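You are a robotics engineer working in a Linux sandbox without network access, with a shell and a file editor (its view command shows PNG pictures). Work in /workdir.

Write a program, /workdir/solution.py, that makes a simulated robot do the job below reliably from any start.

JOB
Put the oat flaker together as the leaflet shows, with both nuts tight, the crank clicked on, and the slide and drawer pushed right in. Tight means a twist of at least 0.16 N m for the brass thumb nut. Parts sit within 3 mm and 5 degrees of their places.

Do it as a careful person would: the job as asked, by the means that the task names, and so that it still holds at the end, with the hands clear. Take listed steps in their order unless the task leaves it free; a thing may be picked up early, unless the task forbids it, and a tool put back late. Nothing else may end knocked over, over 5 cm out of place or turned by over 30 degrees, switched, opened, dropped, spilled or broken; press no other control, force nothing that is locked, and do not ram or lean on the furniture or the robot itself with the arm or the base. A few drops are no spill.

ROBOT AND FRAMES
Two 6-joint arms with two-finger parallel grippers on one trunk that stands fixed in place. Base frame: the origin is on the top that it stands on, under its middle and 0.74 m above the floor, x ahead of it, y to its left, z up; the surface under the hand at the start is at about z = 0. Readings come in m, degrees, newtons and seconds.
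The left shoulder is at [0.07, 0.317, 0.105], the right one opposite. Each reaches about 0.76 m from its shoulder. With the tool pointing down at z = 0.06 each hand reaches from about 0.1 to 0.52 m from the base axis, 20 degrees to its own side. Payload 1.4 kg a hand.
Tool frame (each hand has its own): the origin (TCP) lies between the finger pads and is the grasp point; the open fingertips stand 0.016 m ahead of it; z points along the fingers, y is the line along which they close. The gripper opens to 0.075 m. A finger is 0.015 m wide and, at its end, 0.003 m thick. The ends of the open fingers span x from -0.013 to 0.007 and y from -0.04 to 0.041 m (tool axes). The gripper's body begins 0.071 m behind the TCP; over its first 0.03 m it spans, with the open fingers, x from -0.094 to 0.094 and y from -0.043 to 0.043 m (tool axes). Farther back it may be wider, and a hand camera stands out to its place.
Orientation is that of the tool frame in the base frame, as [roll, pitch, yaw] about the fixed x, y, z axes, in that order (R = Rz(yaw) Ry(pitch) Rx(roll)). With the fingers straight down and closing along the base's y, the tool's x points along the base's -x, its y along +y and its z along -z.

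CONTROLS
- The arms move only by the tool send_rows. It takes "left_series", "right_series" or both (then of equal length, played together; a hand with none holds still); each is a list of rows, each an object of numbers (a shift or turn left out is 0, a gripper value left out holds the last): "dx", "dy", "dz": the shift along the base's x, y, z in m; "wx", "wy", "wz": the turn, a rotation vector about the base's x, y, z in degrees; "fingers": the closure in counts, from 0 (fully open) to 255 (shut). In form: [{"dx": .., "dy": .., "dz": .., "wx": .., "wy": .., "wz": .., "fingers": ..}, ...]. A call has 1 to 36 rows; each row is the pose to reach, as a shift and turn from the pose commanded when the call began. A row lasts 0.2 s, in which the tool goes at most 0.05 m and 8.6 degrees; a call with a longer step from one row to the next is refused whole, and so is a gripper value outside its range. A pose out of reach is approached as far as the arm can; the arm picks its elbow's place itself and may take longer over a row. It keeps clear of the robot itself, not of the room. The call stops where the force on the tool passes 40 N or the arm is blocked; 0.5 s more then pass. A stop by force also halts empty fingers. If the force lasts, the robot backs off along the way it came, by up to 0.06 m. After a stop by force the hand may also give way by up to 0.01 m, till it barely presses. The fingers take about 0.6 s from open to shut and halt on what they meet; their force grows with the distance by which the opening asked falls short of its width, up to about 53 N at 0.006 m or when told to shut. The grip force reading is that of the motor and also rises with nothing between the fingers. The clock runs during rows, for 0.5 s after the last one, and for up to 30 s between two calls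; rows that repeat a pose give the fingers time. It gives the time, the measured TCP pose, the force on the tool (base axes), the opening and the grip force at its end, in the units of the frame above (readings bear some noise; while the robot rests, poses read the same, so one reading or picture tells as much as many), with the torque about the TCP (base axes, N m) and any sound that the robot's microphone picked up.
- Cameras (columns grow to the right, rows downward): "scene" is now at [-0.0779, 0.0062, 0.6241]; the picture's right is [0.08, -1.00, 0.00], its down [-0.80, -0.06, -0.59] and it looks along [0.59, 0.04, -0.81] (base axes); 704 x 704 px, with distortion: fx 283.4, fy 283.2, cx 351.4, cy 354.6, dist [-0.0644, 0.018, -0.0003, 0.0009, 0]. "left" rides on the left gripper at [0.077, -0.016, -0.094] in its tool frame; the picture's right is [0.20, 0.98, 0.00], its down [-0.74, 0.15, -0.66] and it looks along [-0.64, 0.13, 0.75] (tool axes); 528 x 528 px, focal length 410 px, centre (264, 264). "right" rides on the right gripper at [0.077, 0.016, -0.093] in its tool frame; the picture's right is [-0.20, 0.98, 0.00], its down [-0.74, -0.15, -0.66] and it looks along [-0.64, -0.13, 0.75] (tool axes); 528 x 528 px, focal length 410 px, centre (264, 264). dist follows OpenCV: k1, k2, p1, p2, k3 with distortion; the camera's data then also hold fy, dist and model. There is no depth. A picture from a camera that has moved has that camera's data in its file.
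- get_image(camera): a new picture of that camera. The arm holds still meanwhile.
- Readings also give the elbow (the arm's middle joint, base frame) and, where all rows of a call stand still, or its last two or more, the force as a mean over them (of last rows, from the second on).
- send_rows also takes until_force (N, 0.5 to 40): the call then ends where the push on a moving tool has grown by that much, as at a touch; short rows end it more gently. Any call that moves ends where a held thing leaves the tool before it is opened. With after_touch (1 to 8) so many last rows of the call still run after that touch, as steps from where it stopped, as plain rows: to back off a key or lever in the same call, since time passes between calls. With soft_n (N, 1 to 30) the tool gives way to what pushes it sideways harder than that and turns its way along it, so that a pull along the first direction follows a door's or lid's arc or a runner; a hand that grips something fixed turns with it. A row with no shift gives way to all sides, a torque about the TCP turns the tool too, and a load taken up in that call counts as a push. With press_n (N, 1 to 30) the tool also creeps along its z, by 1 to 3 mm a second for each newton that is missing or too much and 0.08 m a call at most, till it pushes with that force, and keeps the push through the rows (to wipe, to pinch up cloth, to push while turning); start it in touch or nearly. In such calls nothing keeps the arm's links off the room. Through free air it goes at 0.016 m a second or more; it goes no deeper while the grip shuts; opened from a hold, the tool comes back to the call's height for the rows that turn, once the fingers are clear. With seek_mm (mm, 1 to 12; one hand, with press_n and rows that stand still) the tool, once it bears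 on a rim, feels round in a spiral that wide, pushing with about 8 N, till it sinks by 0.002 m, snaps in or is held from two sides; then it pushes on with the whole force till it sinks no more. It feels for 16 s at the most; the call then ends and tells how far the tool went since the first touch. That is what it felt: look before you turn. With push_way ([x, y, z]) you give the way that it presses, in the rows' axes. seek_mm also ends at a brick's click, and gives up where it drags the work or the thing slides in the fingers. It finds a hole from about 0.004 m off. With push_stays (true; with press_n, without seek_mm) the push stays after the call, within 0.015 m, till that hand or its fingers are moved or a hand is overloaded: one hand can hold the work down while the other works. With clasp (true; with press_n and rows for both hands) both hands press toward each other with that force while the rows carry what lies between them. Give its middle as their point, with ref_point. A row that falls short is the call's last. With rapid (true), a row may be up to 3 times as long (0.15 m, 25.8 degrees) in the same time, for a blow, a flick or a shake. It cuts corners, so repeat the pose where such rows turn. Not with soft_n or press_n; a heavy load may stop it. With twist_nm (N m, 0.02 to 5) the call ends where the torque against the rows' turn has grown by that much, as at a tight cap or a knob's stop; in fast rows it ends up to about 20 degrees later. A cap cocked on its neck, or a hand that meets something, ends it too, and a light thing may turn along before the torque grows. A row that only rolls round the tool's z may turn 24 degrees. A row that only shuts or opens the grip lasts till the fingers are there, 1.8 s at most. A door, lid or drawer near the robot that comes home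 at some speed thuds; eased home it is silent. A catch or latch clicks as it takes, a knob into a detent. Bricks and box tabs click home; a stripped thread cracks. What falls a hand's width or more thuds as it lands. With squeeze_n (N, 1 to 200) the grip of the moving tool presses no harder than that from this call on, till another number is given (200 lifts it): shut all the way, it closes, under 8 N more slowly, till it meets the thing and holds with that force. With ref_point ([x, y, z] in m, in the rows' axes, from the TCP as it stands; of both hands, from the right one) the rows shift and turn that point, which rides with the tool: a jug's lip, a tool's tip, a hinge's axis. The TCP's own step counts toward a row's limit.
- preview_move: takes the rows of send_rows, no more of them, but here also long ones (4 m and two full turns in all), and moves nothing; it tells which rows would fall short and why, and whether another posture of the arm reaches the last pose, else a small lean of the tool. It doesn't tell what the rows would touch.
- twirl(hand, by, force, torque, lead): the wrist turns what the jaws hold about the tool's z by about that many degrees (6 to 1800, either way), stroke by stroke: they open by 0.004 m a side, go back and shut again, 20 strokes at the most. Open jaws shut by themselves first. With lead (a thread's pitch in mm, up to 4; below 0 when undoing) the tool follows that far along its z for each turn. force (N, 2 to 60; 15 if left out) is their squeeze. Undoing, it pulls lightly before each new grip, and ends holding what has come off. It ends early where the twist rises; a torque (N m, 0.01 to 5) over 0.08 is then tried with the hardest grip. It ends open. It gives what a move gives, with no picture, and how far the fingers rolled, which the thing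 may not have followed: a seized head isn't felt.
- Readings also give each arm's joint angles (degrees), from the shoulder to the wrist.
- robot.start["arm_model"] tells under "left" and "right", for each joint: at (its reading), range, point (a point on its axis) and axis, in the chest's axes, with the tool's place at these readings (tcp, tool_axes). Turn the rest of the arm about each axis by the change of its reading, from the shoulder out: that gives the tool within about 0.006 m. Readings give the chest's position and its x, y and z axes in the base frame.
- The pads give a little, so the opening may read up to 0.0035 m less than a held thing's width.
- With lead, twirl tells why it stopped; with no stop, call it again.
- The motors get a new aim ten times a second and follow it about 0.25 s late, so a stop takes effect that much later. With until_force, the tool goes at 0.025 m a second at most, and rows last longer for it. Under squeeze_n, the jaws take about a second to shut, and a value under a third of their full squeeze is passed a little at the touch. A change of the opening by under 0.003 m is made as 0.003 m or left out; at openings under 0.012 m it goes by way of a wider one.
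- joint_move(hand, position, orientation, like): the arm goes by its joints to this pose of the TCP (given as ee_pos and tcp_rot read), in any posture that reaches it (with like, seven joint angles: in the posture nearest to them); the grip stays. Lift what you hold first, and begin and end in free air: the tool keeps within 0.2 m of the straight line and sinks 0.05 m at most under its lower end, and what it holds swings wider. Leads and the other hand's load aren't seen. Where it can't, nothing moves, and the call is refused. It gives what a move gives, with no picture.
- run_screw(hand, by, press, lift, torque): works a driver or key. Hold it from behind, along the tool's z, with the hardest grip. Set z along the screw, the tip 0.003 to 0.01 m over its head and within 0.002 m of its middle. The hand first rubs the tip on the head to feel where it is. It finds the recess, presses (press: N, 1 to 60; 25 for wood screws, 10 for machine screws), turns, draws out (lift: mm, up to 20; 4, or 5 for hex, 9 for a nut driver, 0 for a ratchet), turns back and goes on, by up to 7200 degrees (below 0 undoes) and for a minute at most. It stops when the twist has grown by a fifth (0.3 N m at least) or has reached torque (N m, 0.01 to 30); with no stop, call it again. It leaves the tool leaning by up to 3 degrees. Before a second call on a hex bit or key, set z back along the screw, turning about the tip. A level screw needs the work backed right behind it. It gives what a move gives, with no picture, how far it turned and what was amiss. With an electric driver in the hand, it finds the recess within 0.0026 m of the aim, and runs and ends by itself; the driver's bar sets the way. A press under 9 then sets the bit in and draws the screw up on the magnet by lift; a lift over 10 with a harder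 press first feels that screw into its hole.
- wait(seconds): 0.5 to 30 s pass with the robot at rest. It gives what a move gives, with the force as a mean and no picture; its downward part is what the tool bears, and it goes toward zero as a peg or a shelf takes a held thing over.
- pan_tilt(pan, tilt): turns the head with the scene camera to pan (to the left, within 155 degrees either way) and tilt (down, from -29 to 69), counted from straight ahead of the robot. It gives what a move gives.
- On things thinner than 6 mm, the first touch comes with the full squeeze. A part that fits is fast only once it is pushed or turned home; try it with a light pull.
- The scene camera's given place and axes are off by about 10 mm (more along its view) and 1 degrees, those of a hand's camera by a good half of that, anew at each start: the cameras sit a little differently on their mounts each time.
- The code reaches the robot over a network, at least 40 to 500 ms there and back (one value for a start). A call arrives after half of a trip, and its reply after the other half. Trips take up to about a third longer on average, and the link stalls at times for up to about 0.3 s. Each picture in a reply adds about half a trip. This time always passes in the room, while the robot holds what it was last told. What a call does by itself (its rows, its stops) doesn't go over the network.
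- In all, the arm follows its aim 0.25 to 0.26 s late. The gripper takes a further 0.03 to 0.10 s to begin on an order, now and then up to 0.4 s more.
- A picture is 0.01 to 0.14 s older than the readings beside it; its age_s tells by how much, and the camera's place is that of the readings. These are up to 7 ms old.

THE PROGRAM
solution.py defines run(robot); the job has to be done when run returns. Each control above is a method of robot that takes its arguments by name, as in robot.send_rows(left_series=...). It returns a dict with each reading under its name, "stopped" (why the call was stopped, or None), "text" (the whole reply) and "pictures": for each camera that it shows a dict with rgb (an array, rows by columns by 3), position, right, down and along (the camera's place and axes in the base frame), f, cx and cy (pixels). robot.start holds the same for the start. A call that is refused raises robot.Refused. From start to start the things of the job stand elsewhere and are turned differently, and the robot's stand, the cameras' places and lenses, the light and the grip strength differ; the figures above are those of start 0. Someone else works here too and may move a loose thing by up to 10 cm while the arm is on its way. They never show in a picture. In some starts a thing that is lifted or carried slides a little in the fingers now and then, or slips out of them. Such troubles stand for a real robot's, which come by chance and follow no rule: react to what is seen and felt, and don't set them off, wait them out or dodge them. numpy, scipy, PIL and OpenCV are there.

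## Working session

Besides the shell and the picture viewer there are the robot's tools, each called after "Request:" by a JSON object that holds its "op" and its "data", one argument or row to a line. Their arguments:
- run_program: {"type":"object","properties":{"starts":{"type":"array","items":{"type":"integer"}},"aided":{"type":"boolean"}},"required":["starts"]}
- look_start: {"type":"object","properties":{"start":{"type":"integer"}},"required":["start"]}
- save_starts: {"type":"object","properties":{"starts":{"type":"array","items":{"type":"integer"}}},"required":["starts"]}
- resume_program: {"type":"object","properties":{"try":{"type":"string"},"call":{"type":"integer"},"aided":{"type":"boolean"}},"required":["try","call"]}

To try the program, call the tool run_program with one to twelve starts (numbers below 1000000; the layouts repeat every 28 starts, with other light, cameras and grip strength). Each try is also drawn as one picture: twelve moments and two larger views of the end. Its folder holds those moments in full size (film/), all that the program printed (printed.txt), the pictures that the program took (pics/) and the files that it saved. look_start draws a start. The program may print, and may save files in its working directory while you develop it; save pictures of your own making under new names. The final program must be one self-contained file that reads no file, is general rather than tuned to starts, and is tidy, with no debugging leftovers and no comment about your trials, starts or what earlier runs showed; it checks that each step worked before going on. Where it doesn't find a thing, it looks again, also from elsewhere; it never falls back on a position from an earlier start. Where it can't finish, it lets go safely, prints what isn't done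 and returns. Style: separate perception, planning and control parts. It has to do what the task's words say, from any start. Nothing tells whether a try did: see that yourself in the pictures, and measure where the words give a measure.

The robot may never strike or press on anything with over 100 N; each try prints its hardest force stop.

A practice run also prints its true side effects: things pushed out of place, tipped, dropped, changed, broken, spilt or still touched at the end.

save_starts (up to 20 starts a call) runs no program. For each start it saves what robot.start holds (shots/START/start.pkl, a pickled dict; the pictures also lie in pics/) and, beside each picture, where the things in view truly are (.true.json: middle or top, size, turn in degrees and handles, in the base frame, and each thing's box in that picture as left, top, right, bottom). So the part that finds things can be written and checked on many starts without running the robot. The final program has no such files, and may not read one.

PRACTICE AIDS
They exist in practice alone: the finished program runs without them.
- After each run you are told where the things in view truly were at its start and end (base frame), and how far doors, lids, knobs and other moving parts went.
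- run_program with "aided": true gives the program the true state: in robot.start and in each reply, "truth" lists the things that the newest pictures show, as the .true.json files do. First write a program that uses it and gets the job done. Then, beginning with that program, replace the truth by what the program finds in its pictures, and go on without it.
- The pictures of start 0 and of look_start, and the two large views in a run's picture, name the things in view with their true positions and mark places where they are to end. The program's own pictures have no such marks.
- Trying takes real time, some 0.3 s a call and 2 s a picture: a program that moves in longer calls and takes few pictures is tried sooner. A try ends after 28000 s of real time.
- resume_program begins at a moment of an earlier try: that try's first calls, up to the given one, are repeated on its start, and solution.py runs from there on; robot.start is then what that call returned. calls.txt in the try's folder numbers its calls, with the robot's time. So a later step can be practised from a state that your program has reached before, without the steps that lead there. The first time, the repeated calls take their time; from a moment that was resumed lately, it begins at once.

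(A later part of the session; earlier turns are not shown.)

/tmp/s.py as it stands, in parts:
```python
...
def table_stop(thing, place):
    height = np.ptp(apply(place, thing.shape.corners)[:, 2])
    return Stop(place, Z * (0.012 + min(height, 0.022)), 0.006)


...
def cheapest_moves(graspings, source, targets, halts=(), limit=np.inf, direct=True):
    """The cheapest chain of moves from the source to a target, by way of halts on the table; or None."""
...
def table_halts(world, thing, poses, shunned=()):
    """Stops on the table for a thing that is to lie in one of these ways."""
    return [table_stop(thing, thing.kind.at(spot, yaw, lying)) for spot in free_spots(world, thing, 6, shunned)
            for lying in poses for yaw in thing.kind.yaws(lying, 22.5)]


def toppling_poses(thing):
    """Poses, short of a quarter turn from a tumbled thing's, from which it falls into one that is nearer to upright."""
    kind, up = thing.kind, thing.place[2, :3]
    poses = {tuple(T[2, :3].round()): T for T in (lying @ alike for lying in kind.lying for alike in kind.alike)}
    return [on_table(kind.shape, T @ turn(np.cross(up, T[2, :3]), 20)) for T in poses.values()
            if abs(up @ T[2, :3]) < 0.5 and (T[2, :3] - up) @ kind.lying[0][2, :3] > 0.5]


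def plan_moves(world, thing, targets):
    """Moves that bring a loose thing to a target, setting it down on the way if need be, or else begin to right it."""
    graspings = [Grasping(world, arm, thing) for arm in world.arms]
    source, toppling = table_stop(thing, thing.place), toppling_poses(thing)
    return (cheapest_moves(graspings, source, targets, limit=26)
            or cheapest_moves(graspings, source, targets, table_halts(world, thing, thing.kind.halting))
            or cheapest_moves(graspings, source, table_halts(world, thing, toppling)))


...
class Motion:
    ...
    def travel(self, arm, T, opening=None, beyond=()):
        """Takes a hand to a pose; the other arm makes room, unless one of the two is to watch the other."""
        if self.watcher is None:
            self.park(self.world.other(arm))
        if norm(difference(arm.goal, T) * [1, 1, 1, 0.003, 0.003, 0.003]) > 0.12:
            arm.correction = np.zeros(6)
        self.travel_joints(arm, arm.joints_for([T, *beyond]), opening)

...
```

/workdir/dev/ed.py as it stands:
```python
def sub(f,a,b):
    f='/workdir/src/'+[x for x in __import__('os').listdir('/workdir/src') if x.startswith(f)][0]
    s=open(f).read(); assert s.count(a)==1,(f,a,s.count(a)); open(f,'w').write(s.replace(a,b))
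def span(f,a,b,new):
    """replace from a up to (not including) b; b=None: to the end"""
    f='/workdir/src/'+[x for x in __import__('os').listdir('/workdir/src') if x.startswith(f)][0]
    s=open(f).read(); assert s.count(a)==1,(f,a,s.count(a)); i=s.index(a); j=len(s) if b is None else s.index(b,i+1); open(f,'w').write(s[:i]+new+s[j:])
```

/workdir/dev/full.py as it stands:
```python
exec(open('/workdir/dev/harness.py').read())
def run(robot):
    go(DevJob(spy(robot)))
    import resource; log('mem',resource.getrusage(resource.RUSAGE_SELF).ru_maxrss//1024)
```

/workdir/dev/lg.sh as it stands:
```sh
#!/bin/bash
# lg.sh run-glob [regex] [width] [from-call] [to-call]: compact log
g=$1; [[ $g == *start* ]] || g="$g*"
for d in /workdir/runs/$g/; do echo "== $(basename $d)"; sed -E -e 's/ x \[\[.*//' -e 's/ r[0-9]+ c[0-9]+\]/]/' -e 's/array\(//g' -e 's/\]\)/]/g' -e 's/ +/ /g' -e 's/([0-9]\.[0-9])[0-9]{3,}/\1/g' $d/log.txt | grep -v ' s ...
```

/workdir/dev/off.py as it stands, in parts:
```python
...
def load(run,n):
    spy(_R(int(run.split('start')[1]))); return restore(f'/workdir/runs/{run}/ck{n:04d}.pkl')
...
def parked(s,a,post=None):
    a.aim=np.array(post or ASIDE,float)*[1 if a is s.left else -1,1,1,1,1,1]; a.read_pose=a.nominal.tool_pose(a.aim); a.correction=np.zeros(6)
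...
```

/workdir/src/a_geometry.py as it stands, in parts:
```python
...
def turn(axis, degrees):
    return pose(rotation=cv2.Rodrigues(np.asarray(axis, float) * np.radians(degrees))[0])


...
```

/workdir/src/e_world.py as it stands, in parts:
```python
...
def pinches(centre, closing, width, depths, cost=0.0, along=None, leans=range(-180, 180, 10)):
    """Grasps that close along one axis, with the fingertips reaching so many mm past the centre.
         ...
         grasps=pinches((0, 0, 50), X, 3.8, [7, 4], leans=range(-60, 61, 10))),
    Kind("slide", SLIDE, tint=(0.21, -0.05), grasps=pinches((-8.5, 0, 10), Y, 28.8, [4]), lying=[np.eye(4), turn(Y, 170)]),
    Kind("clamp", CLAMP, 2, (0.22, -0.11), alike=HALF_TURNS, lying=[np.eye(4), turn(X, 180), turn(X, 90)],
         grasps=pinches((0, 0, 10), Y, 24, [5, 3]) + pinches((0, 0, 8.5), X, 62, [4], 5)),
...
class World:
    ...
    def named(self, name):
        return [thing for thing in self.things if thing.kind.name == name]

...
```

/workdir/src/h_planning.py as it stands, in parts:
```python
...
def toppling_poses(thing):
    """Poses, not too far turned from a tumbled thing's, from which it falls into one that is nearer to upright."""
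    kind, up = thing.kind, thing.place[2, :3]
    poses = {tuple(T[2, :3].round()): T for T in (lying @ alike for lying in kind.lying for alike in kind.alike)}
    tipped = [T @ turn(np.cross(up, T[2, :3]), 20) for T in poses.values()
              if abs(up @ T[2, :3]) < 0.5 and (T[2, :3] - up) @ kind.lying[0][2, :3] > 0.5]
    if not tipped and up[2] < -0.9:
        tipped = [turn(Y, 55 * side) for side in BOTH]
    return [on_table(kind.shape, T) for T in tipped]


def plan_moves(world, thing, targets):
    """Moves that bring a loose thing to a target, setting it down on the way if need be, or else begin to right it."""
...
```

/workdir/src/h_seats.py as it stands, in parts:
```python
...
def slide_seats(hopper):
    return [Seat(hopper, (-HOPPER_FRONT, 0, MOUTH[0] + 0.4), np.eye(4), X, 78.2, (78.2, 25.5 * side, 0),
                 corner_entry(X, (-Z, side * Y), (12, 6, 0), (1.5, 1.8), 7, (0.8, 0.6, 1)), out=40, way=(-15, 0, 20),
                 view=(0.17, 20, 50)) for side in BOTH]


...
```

Request:
{"op": "run_program", "data": {
  "starts": [0,1,2,3,4,5]
}}

```text
start 0: the program ran to its end; ended at 692 s after 379 calls; force stops 0; side effects: flaker slide on the floor; picture: runs/058_start0/film.png
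truly, at the start (base frame, m): bronze bush middle [0.239, 0.005, 0.011], turned -32.0 degrees; bronze bush middle [0.336, 0.433, 0.011], turned -167.0 degrees; bronze bush middle [0.25, 0.19, 0.011], turned -81.0 degrees; bronze bush middle [0.273, 0.601, 0.011], turned -26.0 degrees; long roller middle [0.386, 0.261, 0.024], turned -168.0 degrees; short roller middle [0.446, 0.28, 0.024], turned 12.0 degrees; clear guard middle [0.22, 0.431, 0.035], turned -99.0 degrees; bearing clamp middle [0.472, 0.466, 0.012], turned -42.0 degrees; clear guard middle [0.267, 0.423, 0.035], turned -99.0 degrees; bearing clamp middle [0.296, 0.317, 0.012], turned 73.0 degrees; oat hopper middle [0.539, 0.021, 0.056], turned -166.0 degrees; feed slide middle [0.234, -0.181, 0.009], turned 147.0 degrees; hopper lid middle [0.536, -0.271, 0.02], turned -86.0 degrees; flake drawer middle [0.227, -0.362, 0.029], turned 21.0 degrees; brass thumb nut middle [0.119, -0.019, 0.008], turned 84.0 degrees; brass thumb nut middle [0.139, -0.115, 0.008], turned 13.0 degrees
truly, at the end (base frame, m): bronze bush middle [0.239, 0.005, 0.011], turned -32.0 degrees; bronze bush middle [0.336, 0.433, 0.011], turned -167.0 degrees; bronze bush middle [0.25, 0.19, 0.011], turned -81.0 degrees; long roller middle [0.386, 0.261, 0.024], turned -168.0 degrees; short roller middle [0.446, 0.28, 0.024], turned 12.0 degrees; clear guard middle [0.22, 0.431, 0.035], turned -99.0 degrees; bearing clamp middle [0.472, 0.466, 0.012], turned -42.0 degrees; clear guard middle [0.267, 0.423, 0.035], turned -99.0 degrees; bearing clamp middle [0.296, 0.317, 0.012], turned 73.0 degrees; oat hopper middle [0.551, -0.021, 0.056], turned -164.0 degrees; hopper lid middle [0.536, -0.271, 0.02], turned -86.0 degrees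; flake drawer middle [0.369, -0.557, 0.029], turned -1.0 degrees; brass thumb nut middle [0.119, -0.019, 0.008], turned 84.0 degrees; brass thumb nut middle [0.139, -0.115, 0.008], turned 13.0 degrees; flaker crank middle [0.463, -0.117, 0.01], turned -9.0 degrees; slotted block middle [0.243, 0.427, 0.009], turned -99.0 degrees

start 1: the program ran to its end; ended at 987 s after 496 calls; force stops 0; side effects: flaker slide on the floor; picture: runs/058_start1/film.png
truly, at the start (base frame, m): bronze bush middle [0.482, -0.019, 0.011], turned -1.0 degrees; bronze bush middle [0.478, 0.14, 0.011], turned -65.0 degrees; bronze bush middle [0.494, 0.08, 0.011], turned 53.0 degrees; bronze bush middle [0.23, 0.149, 0.011], turned 110.0 degrees; long roller middle [0.443, 0.306, 0.024], turned 172.0 degrees; short roller middle [0.506, 0.304, 0.024], turned -8.0 degrees; clear guard middle [0.272, 0.337, 0.035], turned -120.0 degrees; bearing clamp middle [0.295, 0.553, 0.012], turned 78.0 degrees; clear guard middle [0.313, 0.312, 0.035], turned -120.0 degrees; oat hopper middle [0.602, -0.169, 0.056], turned -155.0 degrees; feed slide middle [0.305, -0.265, 0.009], turned 64.0 degrees; hopper lid middle [0.469, -0.355, 0.02], turned 15.0 degrees; flake drawer middle [0.291, -0.402, 0.029], turned -6.0 degrees; brass thumb nut middle [0.198, 0.009, 0.008], turned 67.0 degrees; brass thumb nut middle [0.157, -0.102, 0.008], turned -155.0 degrees; flaker crank middle [0.43, -0.092, 0.01], turned -8.0 degrees
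truly, at the end (base frame, m): bronze bush middle [0.482, -0.019, 0.011], turned -1.0 degrees; bronze bush middle [0.478, 0.14, 0.011], turned -65.0 degrees; bronze bush middle [0.494, 0.08, 0.011], turned 53.0 degrees; bronze bush middle [0.23, 0.149, 0.011], turned 110.0 degrees; long roller middle [0.443, 0.306, 0.024], turned 172.0 degrees; short roller middle [0.506, 0.304, 0.024], turned -8.0 degrees; clear guard middle [0.272, 0.337, 0.035], turned -120.0 degrees; bearing clamp middle [0.295, 0.553, 0.012], turned 78.0 degrees; clear guard middle [0.313, 0.312, 0.035], turned -120.0 degrees; bearing clamp middle [0.369, 0.574, 0.012], turned 157.0 degrees; oat hopper middle [0.317, -0.225, 0.056], turned 179.0 degrees; feed slide middle [-0.235, 0.196, -0.731], turned -2.0 degrees; hopper lid middle [0.469, -0.355, 0.02], turned 15.0 degrees; flake drawer middle [0.314, -0.586, 0.029], turned -78.0 degrees; brass thumb nut middle [0.198, 0.009, 0.008], turned 67.0 degrees; brass thumb nut middle [0.157, -0.102, 0.008], turned -155.0 degrees

start 2: the program ran to its end; ended at 1170 s after 649 calls; force stops 0; side effects: none; picture: runs/058_start2/film.png
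truly, at the start (base frame, m): bronze bush middle [0.253, 0.35, 0.011], turned 179.0 degrees; bronze bush middle [0.375, 0.101, 0.011], turned 162.0 degrees; bronze bush middle [0.543, -0.052, 0.011], turned 138.0 degrees; bronze bush middle [0.332, 0.191, 0.011], turned -159.0 degrees; long roller middle [0.447, 0.164, 0.024], turned -175.0 degrees; short roller middle [0.509, 0.175, 0.024], turned 5.0 degrees; clear guard middle [0.144, 0.173, 0.035], turned -67.0 degrees; bearing clamp middle [0.472, 0.325, 0.012], turned -74.0 degrees; clear guard middle [0.189, 0.191, 0.035], turned -67.0 degrees; bearing clamp middle [0.398, 0.438, 0.012], turned 29.0 degrees; oat hopper middle [0.548, -0.17, 0.056], turned 90.0 degrees; feed slide middle [0.223, -0.275, 0.009], turned 95.0 degrees; hopper lid middle [0.524, -0.327, 0.02], turned -76.0 degrees; flake drawer middle [0.387, -0.501, 0.029], turned 70.0 degrees; brass thumb nut middle [0.212, -0.052, 0.008], turned -133.0 degrees; brass thumb nut middle [0.232, -0.185, 0.008], turned 75.0 degrees
truly, at the end (base frame, m): bronze bush middle [0.253, 0.35, 0.011], turned 179.0 degrees; bronze bush middle [0.375, 0.101, 0.011], turned 162.0 degrees; bronze bush middle [0.543, -0.052, 0.011], turned 138.0 degrees; bronze bush middle [0.332, 0.191, 0.011], turned -159.0 degrees; long roller middle [0.447, 0.164, 0.024], turned -175.0 degrees; short roller middle [0.509, 0.175, 0.024], turned 5.0 degrees; clear guard middle [0.144, 0.173, 0.035], turned -67.0 degrees; bearing clamp middle [0.472, 0.325, 0.012], turned -74.0 degrees; clear guard middle [0.189, 0.191, 0.035], turned -67.0 degrees; bearing clamp middle [0.398, 0.438, 0.012], turned 29.0 degrees; oat hopper middle [0.188, -0.5, 0.056], turned 46.0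 degrees; feed slide middle [0.309, -0.323, 0.003], turned 86.0 degrees; hopper lid middle [0.524, -0.327, 0.02], turned -76.0 degrees; flake drawer middle [0.106, 0.002, 0.029], turned -174.0 degrees; brass thumb nut middle [0.212, -0.052, 0.008], turned -133.0 degrees; brass thumb nut middle [0.232, -0.185, 0.008], turned 75.0 degrees

start 3: the program ran to its end; ended at 1198 s after 665 calls; force stops 0; side effects: none; picture: runs/058_start3/film.png
truly, at the start (base frame, m): bronze bush middle [0.231, 0.101, 0.011], turned 2.0 degrees; bronze bush middle [0.238, 0.043, 0.011], turned 104.0 degrees; bronze bush middle [0.496, 0.362, 0.011], turned -56.0 degrees; bronze bush middle [0.27, 0.147, 0.011], turned -83.0 degrees; long roller middle [0.429, 0.231, 0.024], turned 160.0 degrees; short roller middle [0.49, 0.216, 0.024], turned -20.0 degrees; clear guard middle [0.249, 0.31, 0.035], turned -68.0 degrees; bearing clamp middle [0.289, 0.431, 0.012], turned -130.0 degrees; clear guard middle [0.293, 0.328, 0.035], turned -68.0 degrees; bearing clamp middle [0.248, 0.22, 0.012], turned 113.0 degrees; oat hopper middle [0.507, -0.072, 0.056], turned -128.0 degrees; feed slide middle [0.276, -0.275, 0.009], turned 111.0 degrees; hopper lid middle [0.505, -0.328, 0.02], turned -69.0 degrees; flake drawer middle [0.285, -0.456, 0.029], turned 150.0 degrees; brass thumb nut middle [0.18, -0.137, 0.008], turned -107.0 degrees; brass thumb nut middle [0.102, -0.177, 0.008], turned -73.0 degrees
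truly, at the end (base frame, m): bronze bush middle [0.231, 0.101, 0.011], turned 2.0 degrees; bronze bush middle [0.238, 0.043, 0.011], turned 104.0 degrees; bronze bush middle [0.496, 0.362, 0.011], turned -56.0 degrees; bronze bush middle [0.27, 0.147, 0.011], turned -83.0 degrees; long roller middle [0.429, 0.231, 0.024], turned 160.0 degrees; short roller middle [0.49, 0.216, 0.024], turned -20.0 degrees; clear guard middle [0.249, 0.31, 0.035], turned -68.0 degrees; bearing clamp middle [0.289, 0.431, 0.012], turned -130.0 degrees; clear guard middle [0.293, 0.328, 0.035], turned -68.0 degrees; bearing clamp middle [0.248, 0.22, 0.012], turned 113.0 degrees; oat hopper middle [0.42, 0.501, 0.056], turned -68.0 degrees; feed slide middle [0.331, -0.304, 0.003], turned -64.0 degrees; hopper lid middle [0.504, -0.329, 0.02], turned -67.0 degrees; flake drawer middle [0.286, -0.457, 0.029], turned 152.0 degrees; brass thumb nut middle [0.18, -0.137, 0.008], turned -107.0 degrees; brass thumb nut middle [0.102, -0.177, 0.008], turned -73.0 degrees

start 4: the program ran to its end; ended at 243 s after 123 calls; force stops 0; side effects: none; picture: runs/058_start4/film.png
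truly, at the start (base frame, m): bronze bush middle [0.165, -0.062, 0.011], turned 7.0 degrees; bronze bush middle [0.406, 0.225, 0.011], turned -166.0 degrees; bronze bush middle [0.258, 0.507, 0.011], turned 101.0 degrees; bronze bush middle [0.282, 0.255, 0.011], turned -60.0 degrees; long roller middle [0.38, 0.374, 0.024], turned 165.0 degrees; short roller middle [0.442, 0.363, 0.024], turned -15.0 degrees; clear guard middle [0.215, 0.378, 0.035], turned -70.0 degrees; bearing clamp middle [0.368, 0.537, 0.012], turned -116.0 degrees; clear guard middle [0.26, 0.395, 0.035], turned -70.0 degrees; bearing clamp middle [0.449, 0.638, 0.012], turned -30.0 degrees; oat hopper middle [0.594, 0.029, 0.056], turned 141.0 degrees; feed slide middle [0.268, -0.197, 0.009], turned -59.0 degrees; hopper lid middle [0.482, -0.396, 0.02], turned 178.0 degrees; flake drawer middle [0.246, -0.364, 0.029], turned 143.0 degrees; brass thumb nut middle [0.308, -0.024, 0.008], turned 177.0 degrees; brass thumb nut middle [0.248, -0.046, 0.008], turned -76.0 degrees
truly, at the end (base frame, m): bronze bush middle [0.165, -0.062, 0.011], turned 7.0 degrees; bronze bush middle [0.406, 0.225, 0.011], turned -166.0 degrees; bronze bush middle [0.258, 0.507, 0.011], turned 101.0 degrees; bronze bush middle [0.282, 0.255, 0.011], turned -60.0 degrees; long roller middle [0.38, 0.374, 0.024], turned 165.0 degrees; short roller middle [0.442, 0.363, 0.024], turned -15.0 degrees; clear guard middle [0.215, 0.378, 0.035], turned -70.0 degrees; bearing clamp middle [0.368, 0.537, 0.012], turned -116.0 degrees; clear guard middle [0.26, 0.395, 0.035], turned -70.0 degrees; bearing clamp middle [0.449, 0.638, 0.012], turned -30.0 degrees; oat hopper middle [0.594, 0.029, 0.056], turned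 141.0 degrees; feed slide middle [0.391, -0.182, 0.009], turned -47.0 degrees; hopper lid middle [0.482, -0.396, 0.02], turned 178.0 degrees; flake drawer middle [0.122, 0.054, 0.029], turned -55.0 degrees; brass thumb nut middle [0.308, -0.024, 0.008], turned 177.0 degrees; brass thumb nut middle [0.248, -0.046, 0.008], turned -76.0 degrees

start 5: the program ran to its end; ended at 418 s after 198 calls; force stops 0; side effects: none; picture: runs/058_start5/film.png
truly, at the start (base frame, m): bronze bush middle [0.141, 0.125, 0.011], turned 119.0 degrees; bronze bush middle [0.196, 0.124, 0.011], turned -42.0 degrees; bronze bush middle [0.46, 0.024, 0.011], turned -19.0 degrees; bronze bush middle [0.52, 0.269, 0.011], turned 163.0 degrees; long roller middle [0.379, 0.205, 0.024], turned 170.0 degrees; short roller middle [0.441, 0.2, 0.024], turned -10.0 degrees; clear guard middle [0.254, 0.311, 0.035], turned -116.0 degrees; bearing clamp middle [0.522, 0.086, 0.012], turned -7.0 degrees; clear guard middle [0.297, 0.29, 0.035], turned -116.0 degrees; bearing clamp middle [0.486, 0.455, 0.012], turned -92.0 degrees; oat hopper middle [0.609, -0.131, 0.056], turned 101.0 degrees; feed slide middle [0.39, -0.192, 0.009], turned -82.0 degrees; hopper lid middle [0.534, -0.346, 0.02], turned -87.0 degrees; flake drawer middle [0.367, -0.449, 0.029], turned 60.0 degrees; brass thumb nut middle [0.247, -0.266, 0.008], turned -16.0 degrees; brass thumb nut middle [0.14, -0.185, 0.008], turned -161.0 degrees
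truly, at the end (base frame, m): bronze bush middle [0.141, 0.125, 0.011], turned 119.0 degrees; bronze bush middle [0.196, 0.124, 0.011], turned -42.0 degrees; bronze bush middle [0.46, 0.024, 0.011], turned -19.0 degrees; bronze bush middle [0.52, 0.269, 0.011], turned 163.0 degrees; long roller middle [0.379, 0.205, 0.024], turned 170.0 degrees; short roller middle [0.441, 0.2, 0.024], turned -10.0 degrees; clear guard middle [0.254, 0.311, 0.035], turned -116.0 degrees; bearing clamp middle [0.522, 0.086, 0.012], turned -7.0 degrees; clear guard middle [0.297, 0.29, 0.035], turned -116.0 degrees; bearing clamp middle [0.486, 0.455, 0.012], turned -92.0 degrees; oat hopper middle [0.188, -0.505, 0.056], turned -45.0 degrees; feed slide middle [0.39, -0.194, 0.009], turned -80.0 degrees; hopper lid middle [0.534, -0.346, 0.02], turned -87.0 degrees; flake drawer middle [0.384, -0.433, 0.029], turned 57.0 degrees; brass thumb nut middle [0.247, -0.266, 0.008], turned -16.0 degrees; brass thumb nut middle [0.14, -0.185, 0.008], turned -161.0 degrees
```

```bash
cd /workdir; N=22 dev/lg.sh 058 'DROP|LIES|RECOV|TROUBLE|BUG|shove|Error' 130 | cut -c1-130
```

```text
== 058_start0
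[77 118s] DROP drawer [ 299.69 -480.31 150.5 ] [ 0.58 -0.82 0.02]
[86 131s] LIES drawer [ 364.85 -551.53 28.25] [-0. -0. 1.]
[86 131s] RECOVERED drawer [-0. -0. 1.]
[100 151s] DROP slide [ 198.8 -500.62 136.18] [-0.79 0.6 0.1 ]
[192 327s] TROUBLE slide no slide is to be found
[233 408s] TROUBLE slide no slide is to be found
[275 491s] TROUBLE slide no slide is to be found
[317 572s] TROUBLE slide no slide is to be found
[359 655s] TROUBLE slide no slide is to be found
[376 686s] NODROP Traceback (most recent call last):
== 058_start1
[77 125s] DROP slide [140.81 99.91 154.41] [-0.83 -0.56 -0.05]
[185 361s] TROUBLE slide no slide is to be found
[233 462s] TROUBLE slide no slide is to be found
[281 564s] TROUBLE slide no slide is to be found
[330 674s] TROUBLE slide no slide is to be found
[380 784s] TROUBLE slide no slide is to be found
[404 835s] DROP hopper [ 319.5 -219.8 139.73] [ 0.02 -0.99 -0.1 ]
[414 851s] LIES hopper [ 318.11 -251.89 48.52] [-0. -0.97 0.24]
[467 940s] RECOVERED hopper [0. 0. 1.]
[484 967s] DROP drawer [ 279.77 -498.86 151.17] [ 0.86 -0.5 0.08]
[494 982s] LIES drawer [ 323.55 -581.63 28.25] [ 0. -0. 1.]
[494 982s] RECOVERED drawer [ 0. -0. 1.]
== 058_start2
[77 122s] DROP hopper [ 177.01 -501.37 151.35] [0.99 0.12 0.06]
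[86 138s] LIES hopper [ 236.67 -452.26 50.87] [ 0.98 -0. 0.19]
[125 196s] RECOVERED hopper [0. 0. 1.]
[139 214s] DROP drawer [162.12 36.57 151.75] [-0.76 -0.64 0.1 ]
[147 233s] LIES drawer [102.91 1.55 28.25] [ 0. -0. 1.]
[147 233s] RECOVERED drawer [ 0. -0. 1.]
[163 264s] DROP slide [ 341.21 -399.21 138.39] [-0.96 0.29 0.03]
[173 279s] LIES slide [ 270.52 -372.65 3.02] [-0.17 0. -0.98]
[180 289s] shove slide [ 270.38 -372.36 3.02] [34.44 83.15 0. ] right [-0.18 0.18 -0.97]
[192 308s] shove slide [ 282.24 -302.19 3.03] [ 36.96 -15.31 0. ] right [ 0.61 -0.35 -0.71]
[203 323s] shove slide [ 301. -311.96 3.03] [ 9.57 23.1 0. ] right [ 0. 0.71 -0.71]
[218 351s] shove slide [ 300.57 -302.92 3.02] [ 9.57 -23.1 0. ] left [ 0.41 -0.71 -0.57]
[231 375s] shove slide [ 301.06 -310.12 3.03] [ 9.57 23.1 0. ] right [ 0. 0.71 -0.71]
[244 401s] shove slide [ 301.54 -300.97 3.02] [ 9.57 -23.1 0. ] left [ 0.41 -0.71 -0.57]
[258 435s] shove slide [ 302.09 -308.53 3.03] [ -0. -25. 0.] left [ 0.18 -0.68 -0.71]
[262 440s] TROUBLE slide the slide does not come to lie as needed
[269 454s] LIES slide [ 301.91 -325.33 3.03] [-0.17 -0. -0.98]
[275 465s] shove slide [ 302.05 -326.01 3.02] [ 0. 25. 0.] right [ 0. 0.71 -0.71]
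[288 490s] shove slide [ 301.61 -310.56 3.03] [ 9.57 -23.1 0. ] left [ 0.41 -0.71 -0.57]
[300 515s] shove slide [ 302.45 -316.6 3.03] [ 0. 25. 0.] right [ 0. 0.71 -0.71]
[313 541s] shove slide [ 301.39 -301.67 3.02] [ 9.57 -23.1 0. ] left [ 0.41 -0.71 -0.57]
[327 576s] shove slide [ 301.63 -307.05 3.03] [ 9.57 -23.1 0. ] left [ 0.41 -0.71 -0.57]
== 058_start3
[75 113s] DROP drawer [ 288.49 -456.86 62.68] [-0.01 -0.01 1. ]
[84 126s] LIES drawer [ 288.92 -459.11 28.25] [-0. 0. 1.]
[84 126s] RECOVERED drawer [-0. 0. 1.]
[98 144s] DROP slide [ 339.93 -298.73 123.89] [-0.97 -0.23 0.08]
[106 157s] LIES slide [ 462.65 -239.71 3.03] [-0.17 -0. -0.98]
[112 168s] shove slide [ 463.14 -239.93 3.03] [-90. 0. 0.] right [ 0. 0.42 -0.91]
[124 188s] shove slide [ 384.73 -234.43 3.02] [-63.64 -63.64 0. ] right [-0.07 -0.25 -0.97]
[139 219s] shove slide [ 340.06 -292.22 3.02] [ -0. -40. 0.] left [ 0. -0.82 -0.57]
[155 254s] shove slide [ 347.15 -312.92 3.03] [-17.68 -17.68 0. ] left [ 0. -0.71 -0.71]
[171 292s] shove slide [ 344.13 -315.25 3.03] [-17.68 -17.68 0. ] left [ 0. -0.82 -0.57]
[184 317s] shove slide [ 342.33 -319.51 3.03] [-28.28 28.28 0. ] right [ 0. 0.57 -0.82]
[197 341s] shove slide [ 332.3 -299.34 3.03] [25. 0. 0.] left [ 0.79 -0.21 -0.57]
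[201 346s] TROUBLE slide the slide does not come to lie as needed
[207 358s] LIES slide [ 332.03 -298.64 3.03] [-0.17 -0. -0.98]
[214 375s] shove slide [ 332.66 -299.15 3.03] [25. 0. 0.] left [ 0.79 -0.21 -0.57]
[227 407s] shove slide [ 332.33 -298.75 3.03] [25. 0. 0.] left [ 0.79 -0.21 -0.57]
[242 440s] shove slide [ 332.02 -298.72 3.03] [25. 0. 0.] left [ 0.79 -0.21 -0.57]
[255 472s] shove slide [ 331.85 -298.47 3.03] [25. 0. 0.] left [ 0.79 -0.21 -0.57]
[269 504s] shove slide [ 331.75 -298.63 3.03] [25. 0. 0.] left [ 0.79 -0.21 -0.57]
[282 537s] shove slide [ 331.86 -299.48 3.03] [25. 0. 0.] left [ 0.79 -0.21 -0.57]
[296 566s] shove slide [ 332.01 -298.48 3.02] [-25. 0. 0.] right [-0.25 0.07 -0.97]
[300 570s] TROUBLE slide the slide does not come to lie as needed
== 058_start4
[77 138s] DROP slide [ 338.85 -218.12 147.79] [0.64 0.77 0. ]
[86 154s] LIES slide [ 371.09 -183.15 8.6 ] [-0. -0. 1.]
[86 154s] RECOVERED slide [-0. -0. 1.]
[96 182s] NODROP Traceback (most recent call last):
TypeError: 'NoneType' object is not subscriptable
[110 209s] DROP drawer [140.4 39.13 137.32] [ 0.3 0.95 -0.03]
[121 233s] LIES drawer [103.33 54.15 28.25] [ 0. -0. 1.]
[121 233s] RECOVERED drawer [ 0. -0. 1.]
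== 058_start5
[85 182s] DROP hopper [ 178.5 -499.11 150.85] [ 0.78 0.6 -0.19]
[93 200s] LIES hopper [ 199.99 -402.81 48.52] [0. 0.97 0.23]
[151 325s] RECOVERED hopper [0. 0. 1.]
[165 352s] DROP drawer [ 382.08 -436.51 59.08] [ 0. -0.01 1. ]
[176 374s] LIES drawer [ 375.2 -427.97 28.25] [-0. -0. 1.]
[176 374s] RECOVERED drawer [-0. -0. 1.]
[187 392s] DROP slide [ 381.82 -187.53 36.24] [-0. -0. 1.]
[196 412s] LIES slide [ 381.47 -188.79 8.6 ] [-0. -0. 1.]
[196 412s] RECOVERED slide [-0. -0. 1.]
```

```bash
cd /workdir; N=12 dev/lg.sh 058_start4 '.' 170 86 97;  N=12 dev/lg.sh 058_start0 '.' 170 360 380; N=14 dev/lg.sh 058_start5 'moves|closed|slot' 190 85 155; cat > /tmp/e.py <<'E'
exec(open('/workdir/dev/ed.py').read())
sub('e_world','''grasps=pinches((-8.5, 0, 10), Y, 28.8, [4]), lying=[np.eye(4), turn(Y, 170)]),
''','''lying=[np.eye(4), turn(Y, 170)],
         grasps=[row for z, along in ((10, -Z), (5, Z)) for row in
                 pinches((-8.5, 0, z), Y, 28.8, [4], 0, along, range(-70, 71, 10))]),
''')
E
python3 /tmp/e.py; cat > /tmp/a.py <<'E'
exec(open('/workdir/dev/off.py').read())
run='057_start76'; s=load(run,820); w=s.world
for a in s.arms: parked(s,a); a.refused=[]
th=w.named('slide')[0]; th.fitted=False; rng=np.random.default_rng(1); seats=slide_seats(w.named('hopper')[0])
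for spot in ((.2,.05),(.3,-.33),(.36,.12),(.25,.42))*2:
    th.place=th.kind.at(np.array([*spot,0]),rng.uniform(0,360),th.kind.lying[1]); ms=plan_moves(w,th,seats); print(ms and [(m.arm.side,m.target.place[2,:3]) for m in ms])
E
python3 /tmp/a.py
```

```text
== 058_start4
[86 154s] fit locate slide slide 0.84/352
[86 154s] LIES slide [ 371.09 -183.15 8.6 ] [-0. -0. 1.]
[86 154s] RECOVERED slide [-0. -0. 1.]
[91 168s] fit locate hopper hopper 0.71/1318
[91 168s] slot 1 None
[91 168s] slot -1 None
[96 182s] slot 1 0.0
[96 182s] NODROP Traceback (most recent call last):
 File "<string>", line 20, in run
 File "<string>", line 5, in drop
TypeError: 'NoneType' object is not subscriptable
== 058_start0
[364 666s] fit locate hopper hopper 0.79/1310
[364 666s] slot 1 None
[364 666s] slot -1 0.2
[367 669s] slot 1 None
[367 669s] slot -1 0.5
[367 669s] moves hopper [527.18 27.9 56.09] [('right', 17, [ 0.25, -0.59, -0.77], [ 200., -500.])]
[373 681s] fit before grasp hopper 0.61/433
[375 684s] closed 5.8 5.9 [-1.76 -1.74 -2.58 0.27 -0.34 -0.1 ] [3.7 1.6 2.5]
[376 686s] call send_rows {} stopped: stopped in row 3 (right hand): the held thing left the tool; the commanded pose is now the measured one | stopped in row 3 (right ha
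[376 686s] NODROP Traceback (most recent call last):
 File "<string>", line 20, in run
 File "<string>", line 5, in drop
== 058_start5
[96 209s] moves hopper [ 200.64 -402.09 48.51] [('right', 59, [ 0.25, -0.6 , -0.76], [ 173.62, -484.59])]
[102 224s] closed 5.6 5.9 [ 0.8 0.51 0.73 -0.19 0.26 -0. ] [ 1.9 -0.1 2.3]
[114 243s] slot 1 None
[114 243s] slot -1 None
[120 265s] slot 1 None
[120 265s] slot -1 None
[126 282s] slot 1 None
[126 282s] slot -1 0.5
[126 282s] moves hopper [ 173.25 -483.91 56.1 ] [('right', 52, [ 0.12, -0.12, -0.98], [ 180., -500.])]
[133 295s] closed 5.6 5.9 [-0.08 -0.47 0.2 -0. -0.02 -0. ] [ 1.1 -1.6 1.7]
[145 310s] slot 1 None
[145 310s] slot -1 None
[151 325s] slot 1 -0.0
None
None
None
None
[('left', array([-0.82,  0.  ,  0.57]))]
None
None
[('left', array([-0.82,  0.  ,  0.57]))]
```

```bash
cd /workdir; cat > /tmp/e.py <<'E'
exec(open('/workdir/dev/ed.py').read())
sub('h_planning','turn(Y, 55 * side)','turn(Y, 65 * side)')
sub('h_planning','''            or cheapest_moves(graspings, source, table_halts(world, thing, toppling)))''','''            or cheapest_moves(graspings, source, table_halts(world, thing, toppling), table_halts(world, thing, as_it_lies)))''')
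sub('h_planning','''    source, toppling = table_stop(thing, thing.place), toppling_poses(thing)
''','''    source, toppling = table_stop(thing, thing.place), toppling_poses(thing)
    as_it_lies = [thing.place] if toppling else []
''')
E
python3 /tmp/e.py;  python3 /tmp/a.py; cp dev/full.py dev/exp1.py; python3 dev/build.py /tmp/s.py
```

```text
[('right', array([-0.91,  0.  ,  0.42]))]
[('right', array([-0.17,  0.  , -0.98])), ('left', array([-0.91,  0.  ,  0.42]))]
[('left', array([-0.91,  0.  ,  0.42]))]
[('left', array([-0.91,  0.  ,  0.42]))]
[('left', array([-0.91,  0.  ,  0.42]))]
[('right', array([-0.91,  0.  ,  0.42]))]
None
[('left', array([-0.91,  0.  ,  0.42]))]
undefined set()
unused defs set()
unused globals set()
set-only attrs set()
unused local resting {'_place'}
lines 3014 long [1477]
```

```bash
cd /workdir; sed -n 1477p /tmp/s.py | cut -c1-200
```

```text
        return np.minimum(gaps.min(1), np.interp(guard, [-0.1, -0.04, 0, 0.025, 0.07], [-0.01, 0.0005, 0.002, 0.01, self.FAR]))
```

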